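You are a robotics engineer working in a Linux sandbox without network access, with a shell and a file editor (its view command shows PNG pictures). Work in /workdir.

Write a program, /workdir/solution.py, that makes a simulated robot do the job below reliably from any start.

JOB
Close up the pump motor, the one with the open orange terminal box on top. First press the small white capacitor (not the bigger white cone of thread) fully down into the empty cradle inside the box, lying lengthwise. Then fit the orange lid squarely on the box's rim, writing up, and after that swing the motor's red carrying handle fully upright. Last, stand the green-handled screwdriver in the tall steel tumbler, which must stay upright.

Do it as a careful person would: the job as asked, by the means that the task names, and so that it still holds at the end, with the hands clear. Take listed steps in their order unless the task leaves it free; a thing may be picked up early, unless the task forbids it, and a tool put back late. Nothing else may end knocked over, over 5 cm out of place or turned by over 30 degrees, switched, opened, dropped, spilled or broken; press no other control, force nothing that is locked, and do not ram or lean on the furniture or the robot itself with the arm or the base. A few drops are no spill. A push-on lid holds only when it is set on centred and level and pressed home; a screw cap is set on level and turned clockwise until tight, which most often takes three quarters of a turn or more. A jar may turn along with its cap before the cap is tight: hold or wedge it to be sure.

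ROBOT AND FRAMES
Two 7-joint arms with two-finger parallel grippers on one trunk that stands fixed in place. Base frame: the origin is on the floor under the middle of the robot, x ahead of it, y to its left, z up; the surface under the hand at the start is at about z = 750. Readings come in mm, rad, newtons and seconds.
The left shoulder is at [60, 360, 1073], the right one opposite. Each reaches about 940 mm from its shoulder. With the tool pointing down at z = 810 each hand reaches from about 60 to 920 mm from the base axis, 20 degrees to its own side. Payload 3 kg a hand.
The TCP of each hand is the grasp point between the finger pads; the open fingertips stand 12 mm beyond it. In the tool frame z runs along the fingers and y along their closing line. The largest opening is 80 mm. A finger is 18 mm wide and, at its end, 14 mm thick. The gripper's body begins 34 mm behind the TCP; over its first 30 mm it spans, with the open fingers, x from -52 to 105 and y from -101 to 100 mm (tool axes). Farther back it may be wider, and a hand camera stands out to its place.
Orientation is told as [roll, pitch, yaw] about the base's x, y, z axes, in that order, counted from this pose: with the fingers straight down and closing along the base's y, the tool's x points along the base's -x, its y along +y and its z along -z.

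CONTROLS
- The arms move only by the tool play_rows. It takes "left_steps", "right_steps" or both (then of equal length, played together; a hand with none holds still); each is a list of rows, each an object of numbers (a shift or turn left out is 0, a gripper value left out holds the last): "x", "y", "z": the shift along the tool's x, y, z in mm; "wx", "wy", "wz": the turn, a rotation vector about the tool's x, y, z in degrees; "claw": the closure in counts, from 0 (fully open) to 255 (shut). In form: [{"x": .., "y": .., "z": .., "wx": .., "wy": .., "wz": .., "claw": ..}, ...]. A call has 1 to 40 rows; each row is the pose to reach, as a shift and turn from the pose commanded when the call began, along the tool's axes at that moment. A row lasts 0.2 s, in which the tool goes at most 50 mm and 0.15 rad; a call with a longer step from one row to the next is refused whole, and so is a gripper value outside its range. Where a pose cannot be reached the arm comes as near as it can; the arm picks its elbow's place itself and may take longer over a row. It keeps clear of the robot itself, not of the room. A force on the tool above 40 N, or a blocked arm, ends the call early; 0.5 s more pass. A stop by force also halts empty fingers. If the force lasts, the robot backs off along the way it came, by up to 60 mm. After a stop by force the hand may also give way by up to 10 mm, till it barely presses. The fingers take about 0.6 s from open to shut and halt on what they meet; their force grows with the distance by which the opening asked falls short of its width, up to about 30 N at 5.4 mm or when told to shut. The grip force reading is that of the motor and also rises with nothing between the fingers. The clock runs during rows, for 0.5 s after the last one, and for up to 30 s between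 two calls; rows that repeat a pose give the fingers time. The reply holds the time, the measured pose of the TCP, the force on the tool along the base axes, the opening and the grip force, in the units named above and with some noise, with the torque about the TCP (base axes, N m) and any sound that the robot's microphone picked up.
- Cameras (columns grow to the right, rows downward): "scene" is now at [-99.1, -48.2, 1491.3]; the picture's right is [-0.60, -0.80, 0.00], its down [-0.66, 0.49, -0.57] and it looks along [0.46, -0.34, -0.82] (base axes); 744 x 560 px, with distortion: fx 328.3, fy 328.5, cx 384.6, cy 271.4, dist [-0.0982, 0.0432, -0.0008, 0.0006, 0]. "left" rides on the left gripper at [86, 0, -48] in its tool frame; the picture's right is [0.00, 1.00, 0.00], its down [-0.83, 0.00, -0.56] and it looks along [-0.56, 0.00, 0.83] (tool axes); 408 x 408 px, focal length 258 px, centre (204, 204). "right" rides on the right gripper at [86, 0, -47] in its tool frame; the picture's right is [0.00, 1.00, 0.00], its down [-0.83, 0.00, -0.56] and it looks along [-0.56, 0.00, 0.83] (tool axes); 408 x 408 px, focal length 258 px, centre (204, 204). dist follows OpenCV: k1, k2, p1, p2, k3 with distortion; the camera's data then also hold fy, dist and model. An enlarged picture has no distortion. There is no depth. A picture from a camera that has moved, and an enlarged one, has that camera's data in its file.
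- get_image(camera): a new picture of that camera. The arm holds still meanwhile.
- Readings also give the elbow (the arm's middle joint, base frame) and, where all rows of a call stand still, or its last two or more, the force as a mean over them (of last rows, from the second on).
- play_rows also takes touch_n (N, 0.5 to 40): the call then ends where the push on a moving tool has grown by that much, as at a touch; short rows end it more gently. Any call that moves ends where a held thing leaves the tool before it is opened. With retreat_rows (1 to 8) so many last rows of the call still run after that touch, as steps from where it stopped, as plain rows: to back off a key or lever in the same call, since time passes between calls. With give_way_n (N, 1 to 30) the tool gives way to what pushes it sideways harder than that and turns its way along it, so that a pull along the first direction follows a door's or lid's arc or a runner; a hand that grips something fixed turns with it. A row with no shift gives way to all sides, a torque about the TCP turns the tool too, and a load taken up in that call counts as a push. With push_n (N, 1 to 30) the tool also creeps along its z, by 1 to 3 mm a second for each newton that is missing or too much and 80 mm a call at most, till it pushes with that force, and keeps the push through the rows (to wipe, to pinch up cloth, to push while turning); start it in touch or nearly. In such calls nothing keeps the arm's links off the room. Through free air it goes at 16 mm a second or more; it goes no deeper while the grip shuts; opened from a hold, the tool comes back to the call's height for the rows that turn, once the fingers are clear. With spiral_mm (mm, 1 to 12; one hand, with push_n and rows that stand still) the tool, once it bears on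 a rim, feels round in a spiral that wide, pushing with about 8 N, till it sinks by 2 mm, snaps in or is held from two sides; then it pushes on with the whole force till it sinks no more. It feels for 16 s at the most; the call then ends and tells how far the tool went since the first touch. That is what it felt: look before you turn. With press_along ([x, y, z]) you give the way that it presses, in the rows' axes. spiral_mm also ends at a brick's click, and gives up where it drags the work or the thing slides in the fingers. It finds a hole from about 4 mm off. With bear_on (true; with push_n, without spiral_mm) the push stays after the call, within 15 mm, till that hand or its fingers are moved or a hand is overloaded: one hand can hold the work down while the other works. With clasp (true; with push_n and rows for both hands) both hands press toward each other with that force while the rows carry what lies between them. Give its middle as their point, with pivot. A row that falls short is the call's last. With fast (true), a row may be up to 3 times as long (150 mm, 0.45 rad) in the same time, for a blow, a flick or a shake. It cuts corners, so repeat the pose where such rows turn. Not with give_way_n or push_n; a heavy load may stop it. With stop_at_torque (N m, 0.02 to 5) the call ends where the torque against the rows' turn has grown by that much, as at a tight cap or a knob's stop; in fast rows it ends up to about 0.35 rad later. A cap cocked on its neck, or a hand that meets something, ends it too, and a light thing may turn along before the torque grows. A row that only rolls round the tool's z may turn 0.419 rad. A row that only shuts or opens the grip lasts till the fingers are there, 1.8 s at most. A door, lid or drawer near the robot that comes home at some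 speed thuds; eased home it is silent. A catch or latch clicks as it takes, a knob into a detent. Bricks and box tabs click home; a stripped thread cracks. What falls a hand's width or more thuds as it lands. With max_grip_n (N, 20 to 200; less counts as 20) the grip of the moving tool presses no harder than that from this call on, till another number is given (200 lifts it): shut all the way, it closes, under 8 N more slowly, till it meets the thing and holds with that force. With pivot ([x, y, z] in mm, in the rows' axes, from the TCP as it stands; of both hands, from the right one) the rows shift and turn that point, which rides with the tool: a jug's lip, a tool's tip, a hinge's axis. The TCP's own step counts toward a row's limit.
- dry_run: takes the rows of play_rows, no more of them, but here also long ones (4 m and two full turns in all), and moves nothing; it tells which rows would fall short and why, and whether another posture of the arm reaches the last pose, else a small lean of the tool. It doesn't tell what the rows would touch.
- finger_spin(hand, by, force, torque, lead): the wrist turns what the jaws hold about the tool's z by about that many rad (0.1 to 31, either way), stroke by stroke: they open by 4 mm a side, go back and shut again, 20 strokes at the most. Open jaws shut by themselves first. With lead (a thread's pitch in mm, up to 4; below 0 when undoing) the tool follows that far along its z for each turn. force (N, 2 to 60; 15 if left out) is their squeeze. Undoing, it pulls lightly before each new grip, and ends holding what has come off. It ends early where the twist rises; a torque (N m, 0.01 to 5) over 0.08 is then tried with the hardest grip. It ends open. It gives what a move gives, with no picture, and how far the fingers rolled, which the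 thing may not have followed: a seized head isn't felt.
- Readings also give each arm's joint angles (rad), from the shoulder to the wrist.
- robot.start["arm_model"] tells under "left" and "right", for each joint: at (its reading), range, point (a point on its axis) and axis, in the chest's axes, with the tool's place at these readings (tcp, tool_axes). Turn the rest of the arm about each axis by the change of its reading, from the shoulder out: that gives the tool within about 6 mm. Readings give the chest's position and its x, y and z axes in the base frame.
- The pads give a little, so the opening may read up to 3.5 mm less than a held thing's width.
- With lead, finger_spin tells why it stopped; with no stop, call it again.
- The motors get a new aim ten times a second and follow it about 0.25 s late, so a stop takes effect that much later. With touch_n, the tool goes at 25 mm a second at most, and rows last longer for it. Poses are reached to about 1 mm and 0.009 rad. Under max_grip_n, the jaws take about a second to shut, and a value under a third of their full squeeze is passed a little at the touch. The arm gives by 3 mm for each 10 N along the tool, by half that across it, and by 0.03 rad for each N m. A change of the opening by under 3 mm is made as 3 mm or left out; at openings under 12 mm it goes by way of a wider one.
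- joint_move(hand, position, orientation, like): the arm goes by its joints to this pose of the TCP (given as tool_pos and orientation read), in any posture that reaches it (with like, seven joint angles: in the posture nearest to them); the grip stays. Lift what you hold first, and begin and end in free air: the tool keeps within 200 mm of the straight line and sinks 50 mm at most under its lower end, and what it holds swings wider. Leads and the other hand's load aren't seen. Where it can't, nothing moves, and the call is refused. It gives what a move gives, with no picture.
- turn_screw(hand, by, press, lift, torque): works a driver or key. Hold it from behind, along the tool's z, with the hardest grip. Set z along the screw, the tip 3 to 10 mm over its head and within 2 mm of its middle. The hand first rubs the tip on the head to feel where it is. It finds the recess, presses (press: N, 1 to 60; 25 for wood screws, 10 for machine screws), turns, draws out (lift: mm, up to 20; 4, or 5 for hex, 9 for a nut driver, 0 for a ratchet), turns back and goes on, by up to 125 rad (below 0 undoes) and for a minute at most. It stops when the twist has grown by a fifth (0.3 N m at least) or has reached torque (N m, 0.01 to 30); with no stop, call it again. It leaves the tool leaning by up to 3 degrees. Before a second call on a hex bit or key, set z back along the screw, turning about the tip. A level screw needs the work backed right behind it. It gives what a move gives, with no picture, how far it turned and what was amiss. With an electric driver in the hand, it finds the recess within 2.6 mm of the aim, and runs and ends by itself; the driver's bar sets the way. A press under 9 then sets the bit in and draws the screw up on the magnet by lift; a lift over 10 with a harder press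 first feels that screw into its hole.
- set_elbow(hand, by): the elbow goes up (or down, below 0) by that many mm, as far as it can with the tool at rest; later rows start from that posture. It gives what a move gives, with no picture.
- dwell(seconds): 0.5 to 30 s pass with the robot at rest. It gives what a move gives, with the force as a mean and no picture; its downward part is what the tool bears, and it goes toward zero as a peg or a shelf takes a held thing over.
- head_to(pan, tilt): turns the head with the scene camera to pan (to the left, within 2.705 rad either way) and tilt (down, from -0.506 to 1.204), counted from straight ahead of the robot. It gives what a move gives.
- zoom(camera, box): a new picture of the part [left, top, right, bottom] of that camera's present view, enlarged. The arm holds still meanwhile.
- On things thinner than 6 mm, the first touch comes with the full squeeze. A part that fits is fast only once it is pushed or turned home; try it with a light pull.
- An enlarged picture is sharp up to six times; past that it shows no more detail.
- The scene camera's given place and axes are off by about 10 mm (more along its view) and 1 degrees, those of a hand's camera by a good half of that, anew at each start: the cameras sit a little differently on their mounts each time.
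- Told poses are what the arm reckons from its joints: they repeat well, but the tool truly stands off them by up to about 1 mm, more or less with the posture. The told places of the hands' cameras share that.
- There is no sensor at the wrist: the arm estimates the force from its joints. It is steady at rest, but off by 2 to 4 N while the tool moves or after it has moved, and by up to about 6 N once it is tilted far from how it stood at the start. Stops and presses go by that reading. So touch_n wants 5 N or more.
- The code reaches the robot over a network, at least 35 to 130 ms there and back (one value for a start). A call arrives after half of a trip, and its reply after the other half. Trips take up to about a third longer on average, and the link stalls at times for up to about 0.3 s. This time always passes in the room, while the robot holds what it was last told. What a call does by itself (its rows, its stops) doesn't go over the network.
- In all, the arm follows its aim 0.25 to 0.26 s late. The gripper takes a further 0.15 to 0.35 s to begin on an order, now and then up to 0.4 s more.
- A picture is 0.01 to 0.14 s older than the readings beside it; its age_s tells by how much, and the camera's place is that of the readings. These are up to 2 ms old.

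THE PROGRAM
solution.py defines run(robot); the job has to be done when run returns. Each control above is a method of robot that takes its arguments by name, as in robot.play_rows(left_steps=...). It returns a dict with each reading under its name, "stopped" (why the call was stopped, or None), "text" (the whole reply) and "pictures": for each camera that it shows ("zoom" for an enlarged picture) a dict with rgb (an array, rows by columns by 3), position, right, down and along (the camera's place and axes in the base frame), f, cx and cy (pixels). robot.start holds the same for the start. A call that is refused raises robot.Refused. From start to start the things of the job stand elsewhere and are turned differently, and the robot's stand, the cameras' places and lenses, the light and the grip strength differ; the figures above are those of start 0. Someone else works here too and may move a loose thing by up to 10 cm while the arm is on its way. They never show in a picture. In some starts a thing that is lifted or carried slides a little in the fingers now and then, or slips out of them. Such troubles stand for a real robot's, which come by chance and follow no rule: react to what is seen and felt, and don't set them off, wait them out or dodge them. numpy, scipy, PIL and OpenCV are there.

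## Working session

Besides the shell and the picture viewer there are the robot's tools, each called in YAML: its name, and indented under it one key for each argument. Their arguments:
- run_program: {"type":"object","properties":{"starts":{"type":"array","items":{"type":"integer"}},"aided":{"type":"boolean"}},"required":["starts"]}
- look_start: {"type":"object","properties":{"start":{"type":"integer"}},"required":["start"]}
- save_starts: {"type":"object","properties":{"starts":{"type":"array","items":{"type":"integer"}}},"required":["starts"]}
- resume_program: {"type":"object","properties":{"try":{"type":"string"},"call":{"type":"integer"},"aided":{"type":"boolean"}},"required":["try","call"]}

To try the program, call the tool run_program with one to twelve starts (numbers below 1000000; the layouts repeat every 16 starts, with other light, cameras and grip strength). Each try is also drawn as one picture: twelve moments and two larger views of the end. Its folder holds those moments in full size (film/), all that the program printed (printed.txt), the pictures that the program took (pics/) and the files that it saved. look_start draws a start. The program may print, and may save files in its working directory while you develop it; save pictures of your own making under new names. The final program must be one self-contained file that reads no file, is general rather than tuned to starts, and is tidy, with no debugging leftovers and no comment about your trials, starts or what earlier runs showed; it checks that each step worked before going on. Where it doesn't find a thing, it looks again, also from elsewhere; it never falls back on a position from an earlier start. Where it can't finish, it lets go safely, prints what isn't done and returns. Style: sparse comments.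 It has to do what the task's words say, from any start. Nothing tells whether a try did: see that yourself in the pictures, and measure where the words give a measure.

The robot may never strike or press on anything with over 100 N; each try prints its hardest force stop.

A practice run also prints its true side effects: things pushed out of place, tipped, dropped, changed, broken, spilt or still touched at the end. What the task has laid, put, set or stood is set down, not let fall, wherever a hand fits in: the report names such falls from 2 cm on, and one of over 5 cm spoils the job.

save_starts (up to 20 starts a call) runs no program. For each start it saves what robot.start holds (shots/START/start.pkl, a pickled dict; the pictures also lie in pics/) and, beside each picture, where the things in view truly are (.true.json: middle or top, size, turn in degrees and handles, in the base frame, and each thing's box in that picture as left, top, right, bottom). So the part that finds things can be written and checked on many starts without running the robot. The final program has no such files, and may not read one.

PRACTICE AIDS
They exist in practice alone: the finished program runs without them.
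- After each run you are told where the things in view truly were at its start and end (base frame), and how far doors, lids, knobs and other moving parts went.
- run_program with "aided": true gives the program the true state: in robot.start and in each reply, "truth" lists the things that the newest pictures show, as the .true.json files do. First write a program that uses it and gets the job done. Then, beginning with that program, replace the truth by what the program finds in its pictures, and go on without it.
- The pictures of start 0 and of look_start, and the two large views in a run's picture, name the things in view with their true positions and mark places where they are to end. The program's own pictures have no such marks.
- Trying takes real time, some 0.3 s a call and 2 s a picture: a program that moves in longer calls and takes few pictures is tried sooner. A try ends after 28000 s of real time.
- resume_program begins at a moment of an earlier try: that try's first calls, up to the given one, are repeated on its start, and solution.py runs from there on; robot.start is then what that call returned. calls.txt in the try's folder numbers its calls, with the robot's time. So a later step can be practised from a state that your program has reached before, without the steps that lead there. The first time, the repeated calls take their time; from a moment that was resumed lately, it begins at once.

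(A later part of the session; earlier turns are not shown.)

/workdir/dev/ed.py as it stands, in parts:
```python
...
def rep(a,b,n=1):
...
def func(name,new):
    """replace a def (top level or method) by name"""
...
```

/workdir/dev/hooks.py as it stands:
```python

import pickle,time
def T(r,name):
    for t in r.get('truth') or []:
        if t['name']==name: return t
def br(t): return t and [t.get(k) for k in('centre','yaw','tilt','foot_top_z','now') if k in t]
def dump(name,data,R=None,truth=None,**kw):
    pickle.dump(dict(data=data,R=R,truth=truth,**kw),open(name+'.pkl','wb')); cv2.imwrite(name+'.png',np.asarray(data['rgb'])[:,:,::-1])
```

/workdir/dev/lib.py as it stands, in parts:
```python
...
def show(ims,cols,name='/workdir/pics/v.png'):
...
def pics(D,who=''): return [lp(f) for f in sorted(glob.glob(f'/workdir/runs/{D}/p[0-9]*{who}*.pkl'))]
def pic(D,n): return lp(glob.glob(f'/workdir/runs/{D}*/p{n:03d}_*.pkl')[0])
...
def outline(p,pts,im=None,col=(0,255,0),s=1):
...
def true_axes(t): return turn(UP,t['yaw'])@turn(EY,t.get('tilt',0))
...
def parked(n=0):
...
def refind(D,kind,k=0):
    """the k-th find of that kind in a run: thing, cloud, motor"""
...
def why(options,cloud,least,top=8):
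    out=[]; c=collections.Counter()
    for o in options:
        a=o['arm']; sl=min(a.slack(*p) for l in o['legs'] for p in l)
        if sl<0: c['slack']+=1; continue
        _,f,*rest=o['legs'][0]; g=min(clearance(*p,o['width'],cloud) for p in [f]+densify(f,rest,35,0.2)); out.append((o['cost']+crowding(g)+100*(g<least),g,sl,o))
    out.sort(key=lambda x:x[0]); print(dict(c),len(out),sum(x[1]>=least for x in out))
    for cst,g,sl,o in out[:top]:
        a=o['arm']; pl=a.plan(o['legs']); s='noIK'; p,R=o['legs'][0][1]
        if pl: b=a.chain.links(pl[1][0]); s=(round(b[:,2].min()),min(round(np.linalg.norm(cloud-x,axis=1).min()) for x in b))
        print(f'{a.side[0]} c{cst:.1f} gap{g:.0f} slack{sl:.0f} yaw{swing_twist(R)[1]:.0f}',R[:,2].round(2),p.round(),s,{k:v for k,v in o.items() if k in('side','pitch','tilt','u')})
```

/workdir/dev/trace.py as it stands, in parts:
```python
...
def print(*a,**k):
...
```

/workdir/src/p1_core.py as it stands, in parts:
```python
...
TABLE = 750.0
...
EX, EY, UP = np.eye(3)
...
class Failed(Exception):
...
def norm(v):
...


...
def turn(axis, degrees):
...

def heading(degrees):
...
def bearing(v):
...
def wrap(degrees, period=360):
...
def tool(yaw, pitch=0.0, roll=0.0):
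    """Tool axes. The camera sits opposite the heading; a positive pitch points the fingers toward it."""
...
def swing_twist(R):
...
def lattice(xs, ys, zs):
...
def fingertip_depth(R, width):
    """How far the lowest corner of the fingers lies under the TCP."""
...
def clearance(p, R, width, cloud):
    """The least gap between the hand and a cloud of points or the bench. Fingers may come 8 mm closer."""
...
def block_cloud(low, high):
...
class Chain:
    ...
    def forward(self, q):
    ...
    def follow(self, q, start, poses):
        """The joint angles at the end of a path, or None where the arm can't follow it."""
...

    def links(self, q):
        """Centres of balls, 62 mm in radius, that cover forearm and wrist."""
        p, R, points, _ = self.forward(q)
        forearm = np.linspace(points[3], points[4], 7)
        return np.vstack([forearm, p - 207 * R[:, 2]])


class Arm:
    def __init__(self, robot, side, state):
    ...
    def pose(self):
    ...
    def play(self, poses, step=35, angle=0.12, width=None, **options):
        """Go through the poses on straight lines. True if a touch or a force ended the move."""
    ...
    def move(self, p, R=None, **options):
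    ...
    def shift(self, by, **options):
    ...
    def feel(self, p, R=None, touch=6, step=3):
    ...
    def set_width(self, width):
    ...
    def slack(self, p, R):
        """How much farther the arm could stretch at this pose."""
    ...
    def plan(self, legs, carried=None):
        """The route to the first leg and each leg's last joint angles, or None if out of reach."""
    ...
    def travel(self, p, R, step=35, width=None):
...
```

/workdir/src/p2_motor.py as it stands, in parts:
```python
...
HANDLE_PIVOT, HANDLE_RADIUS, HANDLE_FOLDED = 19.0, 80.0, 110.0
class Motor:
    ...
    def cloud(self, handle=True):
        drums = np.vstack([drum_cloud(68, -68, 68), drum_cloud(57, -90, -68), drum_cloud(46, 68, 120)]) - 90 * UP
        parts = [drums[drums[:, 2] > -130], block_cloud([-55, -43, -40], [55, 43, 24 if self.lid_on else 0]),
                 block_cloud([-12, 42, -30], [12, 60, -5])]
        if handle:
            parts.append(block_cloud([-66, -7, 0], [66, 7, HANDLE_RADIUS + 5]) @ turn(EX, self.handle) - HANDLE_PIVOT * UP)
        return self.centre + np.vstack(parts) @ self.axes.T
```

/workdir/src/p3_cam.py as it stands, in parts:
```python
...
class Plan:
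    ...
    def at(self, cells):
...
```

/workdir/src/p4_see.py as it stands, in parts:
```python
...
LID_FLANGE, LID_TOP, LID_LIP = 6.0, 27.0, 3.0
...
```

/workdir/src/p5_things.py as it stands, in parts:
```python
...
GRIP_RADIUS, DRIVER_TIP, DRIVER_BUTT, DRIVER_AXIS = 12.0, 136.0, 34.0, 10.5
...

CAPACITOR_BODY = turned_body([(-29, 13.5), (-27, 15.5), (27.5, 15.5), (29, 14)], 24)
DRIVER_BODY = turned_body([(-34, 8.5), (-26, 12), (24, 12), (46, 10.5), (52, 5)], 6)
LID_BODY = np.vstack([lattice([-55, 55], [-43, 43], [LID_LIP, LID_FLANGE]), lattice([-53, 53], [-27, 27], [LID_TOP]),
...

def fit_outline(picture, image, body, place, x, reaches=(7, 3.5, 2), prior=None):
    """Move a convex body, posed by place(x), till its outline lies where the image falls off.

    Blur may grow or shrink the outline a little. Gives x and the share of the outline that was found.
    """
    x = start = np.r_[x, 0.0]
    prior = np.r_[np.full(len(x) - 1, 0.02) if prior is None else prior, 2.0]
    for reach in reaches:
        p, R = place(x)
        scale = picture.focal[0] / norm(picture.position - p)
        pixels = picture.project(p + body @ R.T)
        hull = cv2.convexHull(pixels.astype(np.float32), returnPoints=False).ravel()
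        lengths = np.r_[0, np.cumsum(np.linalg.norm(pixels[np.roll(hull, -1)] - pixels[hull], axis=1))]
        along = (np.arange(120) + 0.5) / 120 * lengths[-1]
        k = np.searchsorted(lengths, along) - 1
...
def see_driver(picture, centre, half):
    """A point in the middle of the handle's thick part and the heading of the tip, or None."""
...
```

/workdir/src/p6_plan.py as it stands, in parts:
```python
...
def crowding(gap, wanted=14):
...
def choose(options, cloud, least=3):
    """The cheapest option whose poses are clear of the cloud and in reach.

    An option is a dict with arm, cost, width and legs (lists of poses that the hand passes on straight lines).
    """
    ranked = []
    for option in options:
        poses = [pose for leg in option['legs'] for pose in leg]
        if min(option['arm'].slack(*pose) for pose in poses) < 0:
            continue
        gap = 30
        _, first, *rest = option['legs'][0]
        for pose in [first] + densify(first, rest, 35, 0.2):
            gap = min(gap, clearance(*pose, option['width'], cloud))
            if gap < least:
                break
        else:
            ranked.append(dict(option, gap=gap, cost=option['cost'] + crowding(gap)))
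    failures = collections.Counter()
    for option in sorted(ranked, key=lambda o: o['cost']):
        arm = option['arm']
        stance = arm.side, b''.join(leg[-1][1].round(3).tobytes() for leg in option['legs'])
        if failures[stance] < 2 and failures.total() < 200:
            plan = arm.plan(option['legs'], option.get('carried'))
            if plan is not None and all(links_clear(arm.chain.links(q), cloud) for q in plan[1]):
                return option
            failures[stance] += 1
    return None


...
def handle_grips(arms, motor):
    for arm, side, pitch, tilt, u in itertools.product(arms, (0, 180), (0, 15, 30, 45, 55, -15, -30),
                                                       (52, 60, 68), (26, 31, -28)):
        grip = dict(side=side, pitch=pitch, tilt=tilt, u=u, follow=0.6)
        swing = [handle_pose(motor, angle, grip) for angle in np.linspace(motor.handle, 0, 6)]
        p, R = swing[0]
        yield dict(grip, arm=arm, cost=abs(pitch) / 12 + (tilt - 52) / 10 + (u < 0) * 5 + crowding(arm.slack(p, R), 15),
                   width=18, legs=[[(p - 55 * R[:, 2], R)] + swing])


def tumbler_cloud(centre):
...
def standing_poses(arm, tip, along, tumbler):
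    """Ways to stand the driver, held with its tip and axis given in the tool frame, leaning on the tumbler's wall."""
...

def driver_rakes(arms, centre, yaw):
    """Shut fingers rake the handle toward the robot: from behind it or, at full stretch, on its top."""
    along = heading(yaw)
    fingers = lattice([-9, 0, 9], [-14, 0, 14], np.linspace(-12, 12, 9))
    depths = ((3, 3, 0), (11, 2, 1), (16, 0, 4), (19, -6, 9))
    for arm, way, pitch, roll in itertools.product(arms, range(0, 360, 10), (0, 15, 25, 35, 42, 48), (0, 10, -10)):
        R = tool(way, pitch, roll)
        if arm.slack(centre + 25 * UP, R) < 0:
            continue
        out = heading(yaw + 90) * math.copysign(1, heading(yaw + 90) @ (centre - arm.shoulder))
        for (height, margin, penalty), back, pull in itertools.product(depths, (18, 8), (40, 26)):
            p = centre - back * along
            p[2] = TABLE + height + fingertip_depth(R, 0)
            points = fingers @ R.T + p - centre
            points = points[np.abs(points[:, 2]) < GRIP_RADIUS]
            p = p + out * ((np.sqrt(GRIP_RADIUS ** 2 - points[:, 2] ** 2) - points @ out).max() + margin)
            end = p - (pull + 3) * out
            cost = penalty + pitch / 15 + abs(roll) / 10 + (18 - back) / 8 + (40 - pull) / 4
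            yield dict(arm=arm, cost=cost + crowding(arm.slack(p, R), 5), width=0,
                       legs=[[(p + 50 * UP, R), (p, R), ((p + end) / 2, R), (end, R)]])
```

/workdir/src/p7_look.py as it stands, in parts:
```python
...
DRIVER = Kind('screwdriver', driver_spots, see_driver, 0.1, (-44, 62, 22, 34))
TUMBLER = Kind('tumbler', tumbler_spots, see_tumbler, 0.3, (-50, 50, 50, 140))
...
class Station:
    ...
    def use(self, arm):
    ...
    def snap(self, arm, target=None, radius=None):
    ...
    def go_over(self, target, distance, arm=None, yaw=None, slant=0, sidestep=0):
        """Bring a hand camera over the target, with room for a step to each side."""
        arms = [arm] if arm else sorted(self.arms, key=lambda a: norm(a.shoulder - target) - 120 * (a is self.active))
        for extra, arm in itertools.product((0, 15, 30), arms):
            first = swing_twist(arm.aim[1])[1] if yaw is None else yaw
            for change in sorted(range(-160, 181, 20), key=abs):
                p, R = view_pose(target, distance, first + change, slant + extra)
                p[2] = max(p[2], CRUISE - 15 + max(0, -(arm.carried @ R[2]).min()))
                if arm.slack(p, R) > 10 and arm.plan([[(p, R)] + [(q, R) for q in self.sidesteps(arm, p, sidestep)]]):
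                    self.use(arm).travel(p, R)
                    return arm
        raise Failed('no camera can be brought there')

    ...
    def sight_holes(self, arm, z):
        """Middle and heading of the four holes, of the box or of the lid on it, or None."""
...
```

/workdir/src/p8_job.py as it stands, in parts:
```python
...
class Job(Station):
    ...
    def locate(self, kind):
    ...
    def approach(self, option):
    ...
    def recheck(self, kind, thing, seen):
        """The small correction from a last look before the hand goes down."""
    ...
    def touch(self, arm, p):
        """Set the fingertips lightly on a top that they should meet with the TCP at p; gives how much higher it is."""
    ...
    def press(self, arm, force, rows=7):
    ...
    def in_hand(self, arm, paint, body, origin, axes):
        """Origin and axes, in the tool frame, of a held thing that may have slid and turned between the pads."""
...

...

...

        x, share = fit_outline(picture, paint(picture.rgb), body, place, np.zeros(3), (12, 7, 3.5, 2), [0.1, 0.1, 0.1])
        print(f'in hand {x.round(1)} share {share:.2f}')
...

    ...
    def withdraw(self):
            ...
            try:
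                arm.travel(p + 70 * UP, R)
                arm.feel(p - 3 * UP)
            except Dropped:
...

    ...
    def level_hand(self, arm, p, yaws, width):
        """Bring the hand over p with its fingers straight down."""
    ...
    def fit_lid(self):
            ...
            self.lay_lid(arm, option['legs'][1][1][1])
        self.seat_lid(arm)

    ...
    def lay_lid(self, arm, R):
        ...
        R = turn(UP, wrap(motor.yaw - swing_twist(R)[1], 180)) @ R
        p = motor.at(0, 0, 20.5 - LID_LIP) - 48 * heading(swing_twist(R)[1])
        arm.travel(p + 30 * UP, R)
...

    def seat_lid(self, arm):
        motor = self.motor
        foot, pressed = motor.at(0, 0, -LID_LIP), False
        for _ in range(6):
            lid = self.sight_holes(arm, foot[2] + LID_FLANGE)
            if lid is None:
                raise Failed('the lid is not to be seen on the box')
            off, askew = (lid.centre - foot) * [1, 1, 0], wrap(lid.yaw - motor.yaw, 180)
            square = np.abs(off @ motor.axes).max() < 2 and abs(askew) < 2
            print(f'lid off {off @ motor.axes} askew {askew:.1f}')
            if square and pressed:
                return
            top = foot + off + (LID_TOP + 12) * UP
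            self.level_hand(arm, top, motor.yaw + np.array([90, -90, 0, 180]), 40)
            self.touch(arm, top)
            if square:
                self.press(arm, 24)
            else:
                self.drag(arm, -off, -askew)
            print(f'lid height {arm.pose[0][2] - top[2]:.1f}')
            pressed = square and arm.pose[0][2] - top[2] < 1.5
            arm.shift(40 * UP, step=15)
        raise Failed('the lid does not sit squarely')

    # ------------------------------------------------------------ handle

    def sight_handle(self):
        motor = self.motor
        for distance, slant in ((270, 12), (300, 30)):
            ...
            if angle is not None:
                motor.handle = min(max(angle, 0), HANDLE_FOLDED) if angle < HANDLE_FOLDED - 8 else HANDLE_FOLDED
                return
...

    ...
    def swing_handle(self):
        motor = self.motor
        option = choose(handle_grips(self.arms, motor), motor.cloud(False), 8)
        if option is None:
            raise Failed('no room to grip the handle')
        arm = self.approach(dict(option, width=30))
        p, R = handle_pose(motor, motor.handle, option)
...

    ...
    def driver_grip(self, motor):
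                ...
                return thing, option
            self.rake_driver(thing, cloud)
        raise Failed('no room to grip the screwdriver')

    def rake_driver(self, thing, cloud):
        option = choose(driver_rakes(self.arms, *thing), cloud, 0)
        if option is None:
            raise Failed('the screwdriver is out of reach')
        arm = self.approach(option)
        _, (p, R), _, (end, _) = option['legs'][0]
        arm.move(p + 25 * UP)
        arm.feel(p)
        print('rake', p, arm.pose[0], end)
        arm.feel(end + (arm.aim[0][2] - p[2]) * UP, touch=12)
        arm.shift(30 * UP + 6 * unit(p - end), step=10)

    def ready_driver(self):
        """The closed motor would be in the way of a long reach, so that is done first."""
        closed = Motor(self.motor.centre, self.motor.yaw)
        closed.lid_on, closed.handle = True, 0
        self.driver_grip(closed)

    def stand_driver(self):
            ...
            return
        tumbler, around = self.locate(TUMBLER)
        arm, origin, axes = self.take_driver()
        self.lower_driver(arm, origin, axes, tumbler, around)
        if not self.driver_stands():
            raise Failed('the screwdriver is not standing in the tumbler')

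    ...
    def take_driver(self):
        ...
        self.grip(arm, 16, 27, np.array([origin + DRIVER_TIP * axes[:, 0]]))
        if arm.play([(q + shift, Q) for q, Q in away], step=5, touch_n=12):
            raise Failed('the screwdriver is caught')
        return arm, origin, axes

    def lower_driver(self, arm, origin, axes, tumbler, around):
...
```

View /workdir/pics/v.png

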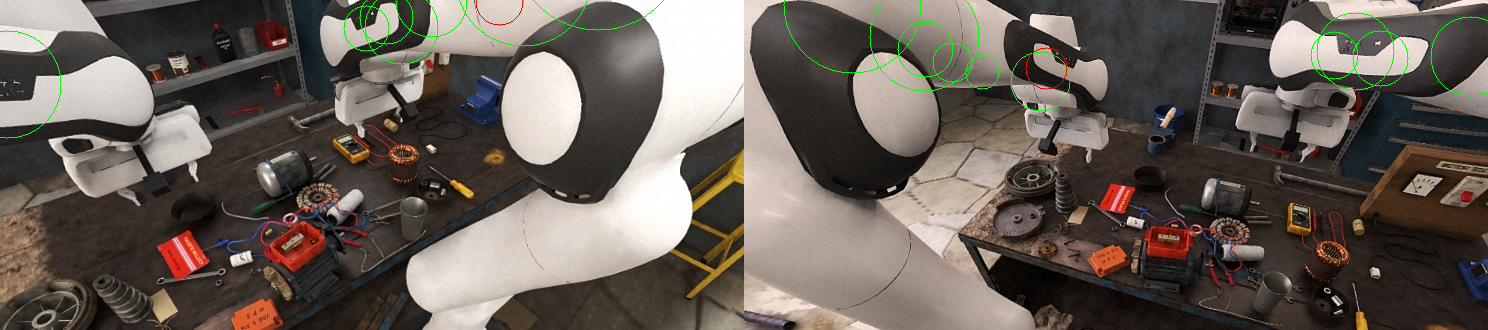

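```bash
cd /workdir; cat > dev/e.py <<'E'
from ed import *
rep('''block_cloud([-55, -43, -40], [55, 43, 24 if self.lid_on else 0]),
                 block_cloud([-12, 42, -30], [12, 60, -5])]
''','''block_cloud([-55, -43, -40], [55, 43, 3 * self.lid_on]),
                 block_cloud([-12, 42, -30], [12, 60, -5])]
        if self.lid_on:
            parts += [block_cloud([-39, -41, 3], [39, 41, 24]), block_cloud([-53, -27, 3], [53, 27, 24])]
''')
func('links','''
    def links(self, q):
        """Centres and radii of balls that cover forearm and wrist."""
        p, R, points, axes = self.forward(q)
        forearm = np.linspace(points[4], points[3], 7)
        plates = [forearm[:3] + side * axes[5] for side in (70, -70)]
        return np.vstack([forearm, p - 207 * R[:, 2]] + plates), np.r_[[58] * 8, [42] * 6]
''')
func('links_clear','''
def links_clear(balls, radii, cloud):
    gaps = [np.linalg.norm(cloud - ball, axis=1).min() for ball in balls] - radii
    return (balls[:, 2] - radii).min() > TABLE + 60 and gaps.min() > 10
''')
rep('links_clear(arm.chain.links(q), cloud)','links_clear(*arm.chain.links(q), cloud)')
func('driver_rakes','''
def driver_rakes(arms, centre, yaw):
    """The outer one of the open fingers pulls the handle nearer as they close: from behind it or on its top."""
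    along = heading(yaw)
    depths = ((4, 3, 0), (11, 2, 1), (16, 0, 4), (20, -4, 9))
    for arm, way, pitch, roll in itertools.product(arms, range(0, 360, 10), (0, 8, -8, 16, -16, 24, -24, 32),
                                                   range(-24, 25, 3)):
        R = tool(way, pitch, roll)
        out = heading(yaw + 90) * math.copysign(1, heading(yaw + 90) @ (centre - arm.shoulder))
        side = R[:, 1] @ out
        if abs(side) < 0.7 or arm.slack(centre + 25 * UP - 45 * out, R) < 0:
            continue
        outer = lattice([-9, 0, 9], np.sign(side) * np.array([40, 47, 54]), np.linspace(-12, 12, 9)) @ R.T
        for (height, margin, penalty), back in itertools.product(depths, (12, 0, -10)):
            p = centre + UP * (TABLE + height - outer[:, 2].min() - centre[2])
            points = outer + p - centre
            points = points[np.abs(points[:, 2]) < GRIP_RADIUS]
            if p[2] - fingertip_depth(R, 80) < TABLE + 2:
                continue
            p = p + out * ((np.sqrt(GRIP_RADIUS ** 2 - points[:, 2] ** 2) - points @ out).max() + margin)
            p = p - along * (back + 35 * np.sign(side) * R[:, 1] @ along)
            cost = penalty + abs(pitch) / 12 + abs(roll) / 12 + 10 * (1 - abs(side)) + abs(back) / 12
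            yield dict(arm=arm, cost=cost + crowding(arm.slack(p, R), 8), width=80, on_top=height > 18,
                       legs=[[(p + 50 * UP, R), (p, R)]])
''')
func('rake_driver','''
    def rake_driver(self, thing, cloud):
        option = choose(driver_rakes(self.arms, *thing), cloud, 0)
        if option is None:
            raise Failed('the screwdriver is out of reach')
        arm = self.approach(option)
        p, R = option['legs'][0][1]
        p = p + self.recheck(DRIVER, thing, see_driver(self.snap(arm), thing.centre, 50))
        arm.move(p + 25 * UP)
        arm.feel(p - 4 * option['on_top'] * UP)
        print('rake', p, arm.pose[0], option['on_top'])
        if option['on_top']:
            self.press(arm, 6, 3)
        for width in range(72, 20, -8):
            arm.set_width(width)
        arm.move(arm.aim[0] + 30 * UP, step=5, width=32)
''')
rep('''        option = choose(handle_grips(self.arms, motor), motor.cloud(False), 8)''','''        option = choose(handle_grips(self.arms, motor), motor.cloud(False), 9)''')
rep("arm = self.approach(dict(option, width=30))","arm = self.approach(dict(option, width=27))")
rep("angle < HANDLE_FOLDED - 8","angle < HANDLE_FOLDED - 11")
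rep("(52, 60, 68), (26, 31, -28)):","(48, 52, 58, 66), (26, 31, -28)):")
rep("(tilt - 52) / 10","abs(tilt - 52) / 10")
# outline
rep("prior = np.r_[np.full(len(x) - 1, 0.02) if prior is None else prior, 2.0]","prior = np.array(prior)")
rep("reaches=(7, 3.5, 2), prior=None):","reaches=(7, 3.5, 2), prior=(0.02, 0.02, 0.02, 2)):")
rep("(12, 7, 3.5, 2), [0.1, 0.1, 0.1])","(10, 6, 3.5, 2), (0.1, 0.1, 0.1, 1e4))")
rep("[(-29, 13.5), (-27, 15.5), (27.5, 15.5), (29, 14)], 24)","[(-29, 14), (-27, 16), (27.5, 16), (29, 14.5)], 24)")
rep("(46, 10.5), (52, 5)], 6)","(46, 10.5), (52, 5)], 12)")
# lid
rep("p = motor.at(0, 0, 20.5 - LID_LIP) - 48 * heading(swing_twist(R)[1])","p = motor.at(0, 0, 20.5 - LID_LIP) - 51 * heading(swing_twist(R)[1])")
func('seat_lid','''
    def seat_lid(self, arm):
        motor = self.motor
        foot, pressed = motor.at(0, 0, -LID_LIP), False
        for _ in range(5):
            lid = self.sight_holes(arm, foot[2] + LID_FLANGE)
            if lid is None:
                raise Failed('the lid is not to be seen on the box')
            off, askew = (lid.centre - foot) * [1, 1, 0], wrap(lid.yaw - motor.yaw, 180)
            print(f'lid off {(off @ motor.axes).round(1)} askew {askew:.1f}')
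            if pressed and np.abs(off @ motor.axes).max() < 2.2 and abs(askew) < 2:
                return
            top = foot + off + (LID_TOP + 12) * UP
            self.level_hand(arm, top, motor.yaw + np.array([90, -90, 0, 180]), 40)
            before = self.touch(arm, top)
            # Rubbed to and fro, it drops in; if its lip has not caught, it stays off centre.
            p, R = arm.aim
            rubs = [(0, 0, 0), (3.5, 0, 2), (-3.5, 0, -2), (0, 0, 0), (0, 3.5, 0), (0, -3.5, 0), (0, 0, 0), (5, 0, 0)]
            arm.play([(p - off + u * motor.u + v * motor.v, turn(UP, twist - askew) @ R) for u, v, twist in rubs],
                     step=2, angle=0.03, push_n=8)
            pressed = arm.pose[0][2] - top[2] < 1.5
            print(f'lid height {before:.1f} {arm.pose[0][2] - top[2]:.1f}')
            if pressed:
                arm.shift(2 * UP)
                self.press(arm, 22)
            arm.shift(40 * UP, step=15)
        raise Failed('the lid does not sit squarely')
''')
# driver
rep('''        tumbler, around = self.locate(TUMBLER)
        arm, origin, axes = self.take_driver()
        self.lower_driver(arm, origin, axes, tumbler, around)
''','''        self.lower_driver(*self.take_driver())
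''')
rep('''        if arm.play([(q + shift, Q) for q, Q in away], step=5, touch_n=12):
            raise Failed('the screwdriver is caught')
''','''        if arm.play([(q + shift, Q) for q, Q in away], step=5, touch_n=12):
            raise Failed('the screwdriver is caught')
        self.taken_at = p + shift + away[1][0] - away[0][0], R
''')
func('lower_driver','''
    def lower_driver(self, arm, origin, axes):
        tumbler, cloud = self.locate(TUMBLER)
        cloud = np.vstack([cloud, tumbler_cloud(tumbler.centre)])
        for _ in range(4):
            tip = origin + DRIVER_TIP * axes[:, 0]
            stand = choose(standing_poses(arm, tip, axes[:, 0], tumbler.centre), cloud)
            if stand is None:
                raise Failed('no room at the tumbler')
            over, entered, leaning, (floor, R) = stand['legs'][0]
            self.use(arm).travel(*over)
            origin, axes = self.in_hand(arm, greenness, DRIVER_BODY, origin, axes)
            arm.carried = np.array([origin + DRIVER_TIP * axes[:, 0]])
            if norm(arm.carried[0] - tip) < 12:
                break
        else:
            raise Failed('the screwdriver keeps sliding in the fingers')
        touched = arm.play([entered, leaning, (floor - 12 * UP, R)], step=5, touch_n=6)
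        print('stand', touched, arm.pose[0] - floor)
        if not touched or norm(arm.pose[0] - floor) > 16:
            arm.play([entered] * int(arm.aim[0][2] < entered[0][2]) + [over], step=10)
            raise Failed("the tip did not meet the tumbler's floor")
        arm.set_width(45)
        self.taken_at = None
        arm.shift(-60 * arm.aim[1][:, 2], step=12)
''')
rep('''                arm.travel(p + 70 * UP, R)
                arm.feel(p - 3 * UP)''','''                arm.travel(p + 110 * UP + 20 * heading(bearing(arm.shoulder - p)), R)
                arm.feel(p + 50 * UP, touch=10, step=5) or arm.feel(p - 2 * UP, touch=10, step=5)''')
rep("key=lambda a: norm(a.shoulder - target) - 120 * (a is self.active))","key=lambda a: norm(a.shoulder - target) - 120 * (a is self.active) - 999 * bool(a.load))")
E
(cd dev; python e.py); sed -i "s/if pl: b=a.chain.links(pl\[1\]\[0\]); s=.*/if pl: b,rr=a.chain.links(pl[1][0]); s=(round((b[:,2]-rr).min()),min(round(np.linalg.norm(cloud-x,axis=1).min()-y) for x,y in zip(b,rr)))/; s/in('side','pitch','tilt','u')/in('side','pitch','tilt','u','on_top')/" dev/lib.py; cat > dev/t.py <<'E'
exec(open('/workdir/dev/lib.py').read())
arms=parked(11)
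for D in ('015_start11','015_start2','015_start8'):
    th,cl,mo,ps=refind(D,DRIVER); t0=time.time(); why(driver_rakes(arms,*th),np.vstack([cl,mo.cloud()]),0,4); print(time.time()-t0)
th,cl,mo,ps=refind('015_start11',DRIVER)
mo.lid_on=True; why(handle_grips(arms,mo),mo.cloud(False),9,4)
for D in ('015_start1','015_start2','015_start8','015_start11'):
  for p in pics(D,'in_hand'):
    t=T(p.meta,'green screwdriver'); sd=t and t.get('tilt',0)>45; t=t if sd else T(p.meta,'new capacitor'); A=true_axes(t); c=np.array(t['handles'][0]) if sd else np.array(t['centre'])-3*A[:,0]
    P,R=p.meta['pose'],p.meta['R']; o=R.T@(c-P); o[1]*=not sd; ax=R.T@A
    if sd: ax=turn(EY,10)@np.diag([-1.,1,-1])
    for d in ([0,0,0],[4,0,0],[0,5,0],[-5,-3,8]):
        def place(x): return P+R@(turn(EY,x[2])@o+[x[0],0,x[1]]),R@turn(EY,x[2])@ax
        x,s=fit_outline(p,(greenness if sd else paleness)(p.rgb),DRIVER_BODY if sd else CAPACITOR_BODY,place,d,(10,6,3.5,2),(0.1,0.1,0.1,1e4)); print(x.round(1),round(s,2),end=' | ')
    print(o.round(1))
E
python dev/t.py
```

```text
{'slack': 1054} 338 48
r c12.8 gap10 slack5 yaw128 [ 0.41 -0.35 -0.84] [ 881. -169.  777.] (863, -16) {'on_top': False}
r c13.6 gap14 slack2 yaw128 [ 0.41 -0.35 -0.84] [ 881. -159.  777.] (863, -17) {'on_top': False}
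r c14.2 gap14 slack10 yaw-52 [ 0.37 -0.22 -0.9 ] [ 874. -159.  778.] (880, 1) {'on_top': True}
r c14.4 gap13 slack6 yaw-62 [ 0.33 -0.28 -0.9 ] [ 870. -164.  778.] (884, 4) {'on_top': True}
1.3769965171813965
{'slack': 2459} 1189 753
l c3.6 gap14 slack6 yaw110 [ 0.18 -0.5  -0.85] [829.  -2. 769.] (856, 31) {'on_top': False}
l c4.3 gap20 slack10 yaw110 [ 0.18 -0.5  -0.85] [826.  -2. 776.] (863, 37) {'on_top': False}
l c4.4 gap12 slack8 yaw99 [ 0.14 -0.51 -0.85] [823.   4. 774.] (865, 43) {'on_top': False}
l c4.6 gap16 slack15 yaw109 [ 0.22 -0.48 -0.85] [826.  -2. 774.] (859, 32) {'on_top': False}
2.449955940246582
{'slack': 2514} 2679 728
r c4.6 gap17 slack8 yaw90 [ 0.1  -0.   -0.99] [820. -86. 774.] (913, 58) {'on_top': False}
r c4.6 gap16 slack8 yaw-90 [ 0.1  -0.   -0.99] [820. -86. 774.] (913, 58) {'on_top': False}
r c5.6 gap13 slack12 yaw90 [ 0.1  -0.   -0.99] [820. -96. 774.] (913, 60) {'on_top': False}
r c6.0 gap11 slack12 yaw-90 [ 0.1  -0.   -0.99] [820. -96. 774.] (913, 60) {'on_top': False}
5.632059335708618
{'slack': 294} 42 5
r c7.3 gap9 slack9 yaw-111 [-0.63  0.71 -0.3 ] [ 661. -148.  856.] noIK {'side': 0, 'pitch': 55, 'tilt': 58, 'u': 31}
l c8.8 gap10 slack5 yaw131 [-0.5  -0.82 -0.29] [ 660. -138.  856.] noIK {'side': 180, 'pitch': 45, 'tilt': 66, 'u': 26}
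l c11.3 gap11 slack31 yaw131 [-0.5  -0.82 -0.29] [650. -85. 856.] noIK {'side': 180, 'pitch': 45, 'tilt': 66, 'u': -28}
l c11.7 gap10 slack3 yaw131 [-0.5  -0.82 -0.29] [ 661. -143.  856.] noIK {'side': 180, 'pitch': 45, 'tilt': 66, 'u': 31}
[ 1.2 -2.4  0.8] 0.54 | [ 1.3 -2.4  0.7] 0.54 | [ 1.9 -2.7 -7.3] 0.55 | [ 0.8 -2.   6.7] 0.54 | [2.7 3.3 5. ]
[ 1.  -1.1 -3.1] 0.72 | [ 1.1 -1.1 -3.3] 0.73 | [ 1.1 -1.1 -3. ] 0.72 | [-0.2 -1.2 10.9] 0.72 | [-0.6  3.4  5.3]
[ 3.5 -7.7 11.3] 0.52 | [ 3.6 -7.7 11.4] 0.51 | [ 3.6 -7.7 11.3] 0.51 | [ 3.6 -7.7 11.3] 0.51 | [-9.1  0.  10.5]
[ 1.3 -1.7 -2.7] 0.58 | [ 1.2 -1.7 -2.7] 0.58 | [ 1.2 -1.7 -2.6] 0.58 | [ 0.3 -1.4 10.6] 0.58 | [1.3 3.  4.6]
[ 0.9 -1.4 -2.2] 0.77 | [ 0.9 -1.4 -2.3] 0.77 | [ 0.9 -1.4 -2.5] 0.76 | [-0.1 -1.1 11.3] 0.76 | [1.1 2.8 4.3]
```

```bash
cd /workdir; cat > dev/t.py <<'E'
exec(open('/workdir/dev/lib.py').read())
arms=parked(11); a=arms[1]
th,cl,mo,ps=refind('015_start11',DRIVER); cloud=np.vstack([cl,mo.cloud()]); centre,yaw=th; along=heading(yaw); out=EX; res=[]
q0=a.plan([[(np.array([830,-130,830.]),tool(90,0,0))]])[1][0]
for way,pitch,roll,w in itertools.product(range(0,180,10),range(-40,41,5),range(-30,31,3),(80,60,40,0)):
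    R=tool(way,pitch,roll); side=R[:,1]@out
    if R[0,2]<0: continue
    outer=lattice([-9,0,9],np.sign(side)*(w/2+np.array([0,7,14])),np.linspace(-12,12,9))@R.T
    k=np.argmin(outer[:,2]+1e-3*np.abs(outer[:,2]-0))
    for back in (20,8,-4):
      for off in (-2,6):
        p=centre+np.array([off,back,10.3 if off<0 else 7])-outer[k]
        if a.slack(p,R)<2 or a.slack(p,R)>25 or p[2]-fingertip_depth(R,w)<752: continue
        g=clearance(p,R,w,cloud)
        if g<4: continue
        best=None
        for RR in (R,R@turn(UP,180)):
            q=a.chain.follow(q0,(np.array([830,-130,830.]),tool(90)),[(p+[-60,0,60],RR),(p,RR)])
            if q is None or clearance(p,RR,w,cloud)<4: continue
            b,rr=a.chain.links(q); lg=(np.array([np.linalg.norm(cloud-x,axis=1).min() for x in b])-rr)
            res.append((min(g,lg.min()),round(g),round(lg[:8].min()),round(lg[8:11].min()),round(lg[11:].min()),round(a.slack(p,R)),way,pitch,roll,w,back,off,R[:,2].round(2))); break
res.sort(key=lambda r:-r[0]); print(len(res))
for r in res[:12]: print(r[1:])
print('behind'); [print(r[1:]) for r in [r for r in res if r[-2]>0][:6]]
E
time python dev/t.py
```

```text
Traceback (most recent call last):
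  File "/workdir/dev/t.py", line 4, in <module>
    q0=a.plan([[(np.array([830,-130,830.]),tool(90,0,0))]])[1][0]
       ~~~~~~~~~~~~~~~~~~~~~~~~~~~~~~~~~~~~~~~~~~~~~~~~~~~~^^^
TypeError: 'NoneType' object is not subscriptable

real	0m1.128s
user	0m1.076s
sys	0m0.206s
```

```bash
cd /workdir; sed -i 's/\[830,-130,830.\]/[780,-130,830.]/g' dev/t.py; time python dev/t.py
```

```text
2356
(17, 16, 27, 71, 4, 90, -5, -18, 40, 8, -2, array([ 0.31,  0.09, -0.95]))
(16, 32, 25, 93, 3, 110, 15, -9, 80, -4, -2, array([ 0.23, -0.19, -0.95]))
(15, 21, 18, 83, 4, 90, 5, -18, 40, -4, -2, array([ 0.31, -0.09, -0.95]))
(15, 17, 36, 60, 3, 70, -15, -12, 60, 20, -2, array([ 0.28,  0.17, -0.94]))
(19, 29, 15, 89, 2, 110, 20, -9, 80, -4, -2, array([ 0.26, -0.27, -0.93]))
(19, 34, 15, 96, 2, 140, 25, 3, 80, 20, -2, array([ 0.29, -0.31, -0.91]))
(15, 17, 23, 73, 3, 80, -5, -18, 40, -4, -2, array([ 0.32,  0.03, -0.95]))
(14, 35, 16, 101, 6, 140, 25, 3, 80, 8, -2, array([ 0.29, -0.31, -0.91]))
(14, 15, 42, 64, 6, 80, -20, -15, 40, 20, -2, array([ 0.3 ,  0.29, -0.91]))
(14, 19, 22, 79, 4, 90, 0, -18, 40, 8, -2, array([ 0.31, -0.  , -0.95]))
(14, 35, 16, 104, 4, 150, 25, 6, 80, 8, -2, array([ 0.32, -0.29, -0.9 ]))
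(14, 19, 49, 66, 8, 80, -20, -12, 60, 20, -2, array([ 0.25,  0.3 , -0.92]))
behind
(10, 14, 42, 58, 3, 70, -20, -9, 80, 20, 6, array([ 0.26,  0.27, -0.93]))
(6, 11, 45, 55, 10, 70, -25, -9, 80, 20, 6, array([ 0.28,  0.35, -0.9 ]))
(6, 9, 33, 50, 2, 60, -20, -9, 80, 20, 6, array([ 0.3 ,  0.22, -0.93]))
(6, 22, 55, 62, 6, 80, -25, -9, 80, 20, 6, array([ 0.21,  0.39, -0.9 ]))
(5, 29, 9, 100, 3, 150, 25, 3, 80, 8, 6, array([ 0.34, -0.25, -0.91]))
(5, 26, 53, 75, 4, 80, -20, -9, 80, 8, 6, array([ 0.2 ,  0.31, -0.93]))
real	0m45.079s
user	0m45.104s
sys	0m0.164s
```

```bash
cd /workdir; cat > dev/e.py <<'E'
from ed import *
func('driver_rakes','''
def driver_rakes(arms, centre, yaw):
    """The outer finger pulls the handle nearer: from behind it or, at full stretch, pressed on its top."""
    along = heading(yaw)
    depths = ((5, 3, 0), (11, 2, 1), (17, 0, 5), (21, None, 9))
    for arm, way, pitch, roll in itertools.product(arms, range(0, 180, 10), range(-25, 26, 5), range(-21, 22, 3)):
        R = tool(way, pitch, roll)
        out = heading(yaw + 90) * math.copysign(1, heading(yaw + 90) @ (centre - arm.shoulder))
        if abs(R[:, 1] @ out) < 0.6 or R[:, 2] @ out < 0 or arm.slack(centre + 25 * UP - 45 * out, R) < 0:
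            continue
        outward = R[:, 1] * np.sign(R[:, 1] @ out)
        for width, (height, margin, penalty) in itertools.product((80, 60, 40), depths):
            finger = lattice([-9, 0, 9], [-7, 0, 7], np.linspace(-12, 12, 9)) @ R.T + (width / 2 + 7) * outward
            corner = finger[np.argmin(finger[:, 2] + 1e-3 * np.abs(finger @ along))]
            lift = height - DRIVER_AXIS - corner[2]
            if lift + DRIVER_AXIS - fingertip_depth(R, width) < 2:
                continue
            beside = finger[finger[:, 2] + lift < GRIP_RADIUS]
            behind = np.sqrt(np.maximum(GRIP_RADIUS ** 2 - (beside[:, 2] + lift) ** 2, 0)) - beside @ out
            across = -1 - corner @ out if margin is None else behind.max() + margin
            for back in (18, 6, -6):
                p = centre + lift * UP + across * out - (back + corner @ along) * along
                if not 2 < arm.slack(p, R) < 45:
                    continue
                cost = penalty + (abs(pitch) + abs(roll) + abs(back)) / 12 + 8 * (1 - outward @ out)
                for flip in (0, 180):
                    Q = R @ turn(UP, flip)
                    yield dict(arm=arm, cost=cost + crowding(arm.slack(p, R), 8), width=width, on_top=margin is None,
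                               pull=(width - 26) / 2 * outward - 32 * out, legs=[[(p + 50 * UP - 8 * out, Q), (p, Q)]])
''')
rep('''        for width in range(72, 20, -8):
            arm.set_width(width)
        arm.move(arm.aim[0] + 30 * UP, step=5, width=32)
''','''        p = arm.aim[0]
        for part in np.arange(1, 7) / 6:
            arm.move(p + part * option['pull'], step=3, width=option['width'] + part * (26 - option['width']))
        arm.set_width(32)
        arm.shift(30 * UP, step=5)
''')
rep('''        arm.move(p + 25 * UP)
        arm.feel(p - 4''','''        arm.move(p + 18 * UP)
        arm.feel(p - 4''')
rep("motor.cloud(False), 9)","motor.cloud(False), 6)")
rep("gaps.min() > 10","gaps.min() > 8")
rep("(0.1, 0.1, 0.1, 1e4))","(0.1, 3, 0.1, 1))")
rep("if failures[stance] < 2 and failures.total() < 200:","if failures[stance] < 2 and failures.total() < 300:")
E
(cd dev; python e.py); cat > dev/t.py <<'E'
exec(open('/workdir/dev/lib.py').read())
arms=parked(11)
def desc(o):
    if o is None: return None
    p,R=o['legs'][0][1]; s,y=swing_twist(R)
    return f"{o['arm'].side[0]} c{o['cost']:.1f} gap{o['gap']:.0f} slack{o['arm'].slack(p,R):.0f} yaw{y:.0f} z{np.round(R[:,2],2)} w{o['width']} {o.get('on_top')} {o.get('pull')}"
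for D in ('015_start11','015_start2','015_start8'):
    th,cl,mo,ps=refind(D,DRIVER); t0=time.time(); print(desc(choose(driver_rakes(arms,*th),np.vstack([cl,mo.cloud()]),0)),time.time()-t0)
th,cl,mo,ps=refind('015_start11',DRIVER)
mo.lid_on=True; print(desc(choose(handle_grips(arms,mo),mo.cloud(False),6)))
ims=[]
for p in pics('015_start1','in_hand')+pics('015_start8','in_hand')+pics('015_start2','in_hand')+[pic('014',n) for n in (213,216,218,220)]:
    t=T(p.meta,'green screwdriver'); P,R=p.meta['pose'],p.meta['R']; sd=t and norm(np.array(t['centre'])-P)<80; t=t if sd else T(p.meta,'new capacitor'); A=true_axes(t); c=np.array(t['handles'][0]) if sd else np.array(t['centre'])-3*A[:,0]
    o=R.T@(c-P); o[1]*=not sd; ax=R.T@A
    if sd: print('true',o.round(1),ax[:,0].round(2)); ax=turn(EY,10)@np.diag([-1.,1,-1]); o=np.array([-13.1,0,6.3])
    for pr in ((0.1,3,0.1,1),(0.1,1,0.1,1),(0.1,10,0.1,1)):
        def place(x): return P+R@(turn(EY,x[2])@o+[x[0],0,x[1]]),R@turn(EY,x[2])@ax
        x,s=fit_outline(p,(greenness if sd else paleness)(p.rgb),DRIVER_BODY if sd else CAPACITOR_BODY,place,[0,0,0],(10,6,3.5,2),pr); print(x.round(1),round(s,2),end=' | ')
    print()
    if sd: pp,RR=place(x); ims.append(outline(p,pp+DRIVER_BODY@RR.T,s=2)[440:816,260:560]); 
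show(ims,5)
E
python dev/t.py
```

```text
r c11.7 gap13 slack7 yaw-80 z[ 0.3   0.05 -0.95] w40 True [-25.44   1.16   2.16] 3.586927890777588
l c5.2 gap13 slack7 yaw-61 z[ 0.25 -0.34 -0.91] w80 False [-8.65 13.7   1.41] 7.344824314117432
r c4.8 gap14 slack5 yaw-100 z[ 0.09  0.25 -0.96] w80 False [-5.45 -4.74  1.41] 27.06602430343628
r c8.6 gap8 slack52 yaw-108 z[-0.6   0.72 -0.35] w18 None None
[-4.8  1.9 -4.2] 0.0 | [-4.8  1.9 -3.5] 0.0 | [-3.2  0.  -0.6] 0.68 | 
[-7.3  4.4  0.2] 0.0 | [-7.5  4.5  1.4] 0.0 | [-1.1  0.   0.7] 0.68 | 
[-3.9  2.8  0.3] 0.0 | [-4.   2.8  0.9] 0.0 | [-0.6  0.  -1.6] 0.72 | 
true [-9.1  0.  10.5] [-0.95 -0.    0.31]
[ 29.4 -20.6   8.3] 0.0 | [ 29.5 -20.6   8.3] 0.0 | [ 29.4 -20.6   8.3] 0.0 | 
true [-12.9  -0.    6.5] [-0.98 -0.    0.18]
[-0.8  0.  -0.2] 0.76 | [-1.   0.2 -0.3] 0.74 | [-0.8  0.  -0.2] 0.74 | 
true [-12.9   0.    5.7] [-0.98 -0.01  0.19]
[-0.9 -0.   0.4] 0.7 | [-0.8 -0.   0.4] 0.69 | [-0.9 -0.   0.4] 0.69 | 
true [-13.2   0.    6.5] [-0.99 -0.    0.16]
[ 1.  -0.   0.8] 0.55 | [ 32.7 -22.5   2.8] 0.0 | [ 0.9 -0.   0.8] 0.55 | 
true [-13.1   0.    5.6] [-0.97 -0.1   0.24]
[-0.7 -0.   1.2] 0.62 | [-0.5 -0.1  1.1] 0.62 | [-0.7 -0.   1.1] 0.62 | 
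```

View /workdir/pics/v.png

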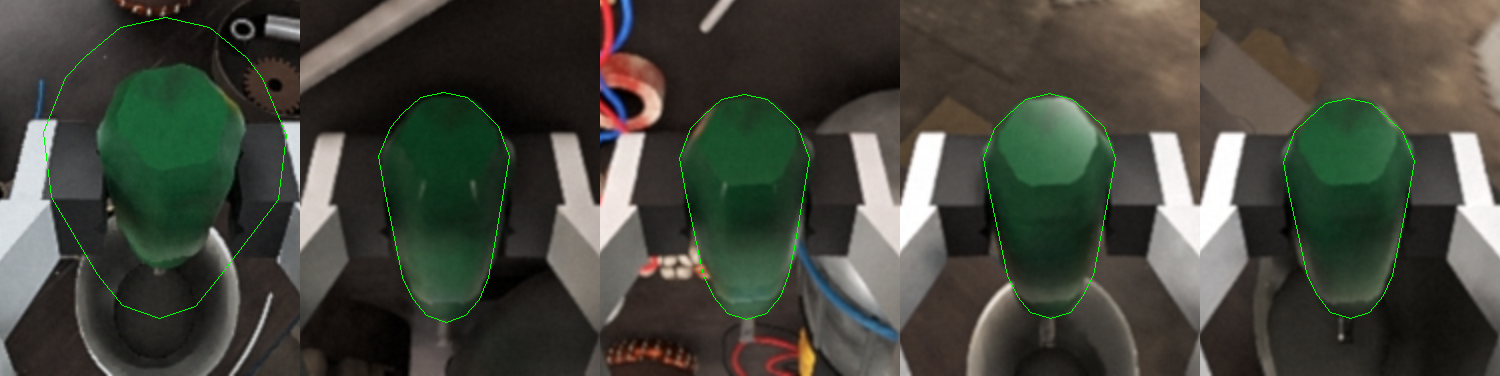

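```bash
cd /workdir; ls; wc -l src/*.py; ls dev; cat dev/mk.sh
```

```text
__pycache__
dev
pics
runs
shots
solution.py
src
start0
tab.py
  346 src/p1_core.py
   39 src/p2_motor.py
  105 src/p3_cam.py
   88 src/p4_see.py
  228 src/p5_things.py
  168 src/p6_plan.py
  171 src/p7_look.py
  406 src/p8_job.py
 1551 total
base.py
base2.py
cal0.py
e.py
ed.py
geo.py
hooks.py
kin.py
lib.py
mk.sh
mont.py
t.py
t1.py
t2.py
t3.py
t4.py
t5.py
t6.py
t7.py
tr.sh
trace.py
v.py
x1.py
x2.py
x3.py
#!/bin/sh
cd /workdir; if [ "$1" = final ]; then cat src/p*.py > solution.py; else cat src/p*.py dev/hooks.py dev/trace.py $@ > solution.py; fi; python -m py_compile solution.py && wc -l solution.py
```

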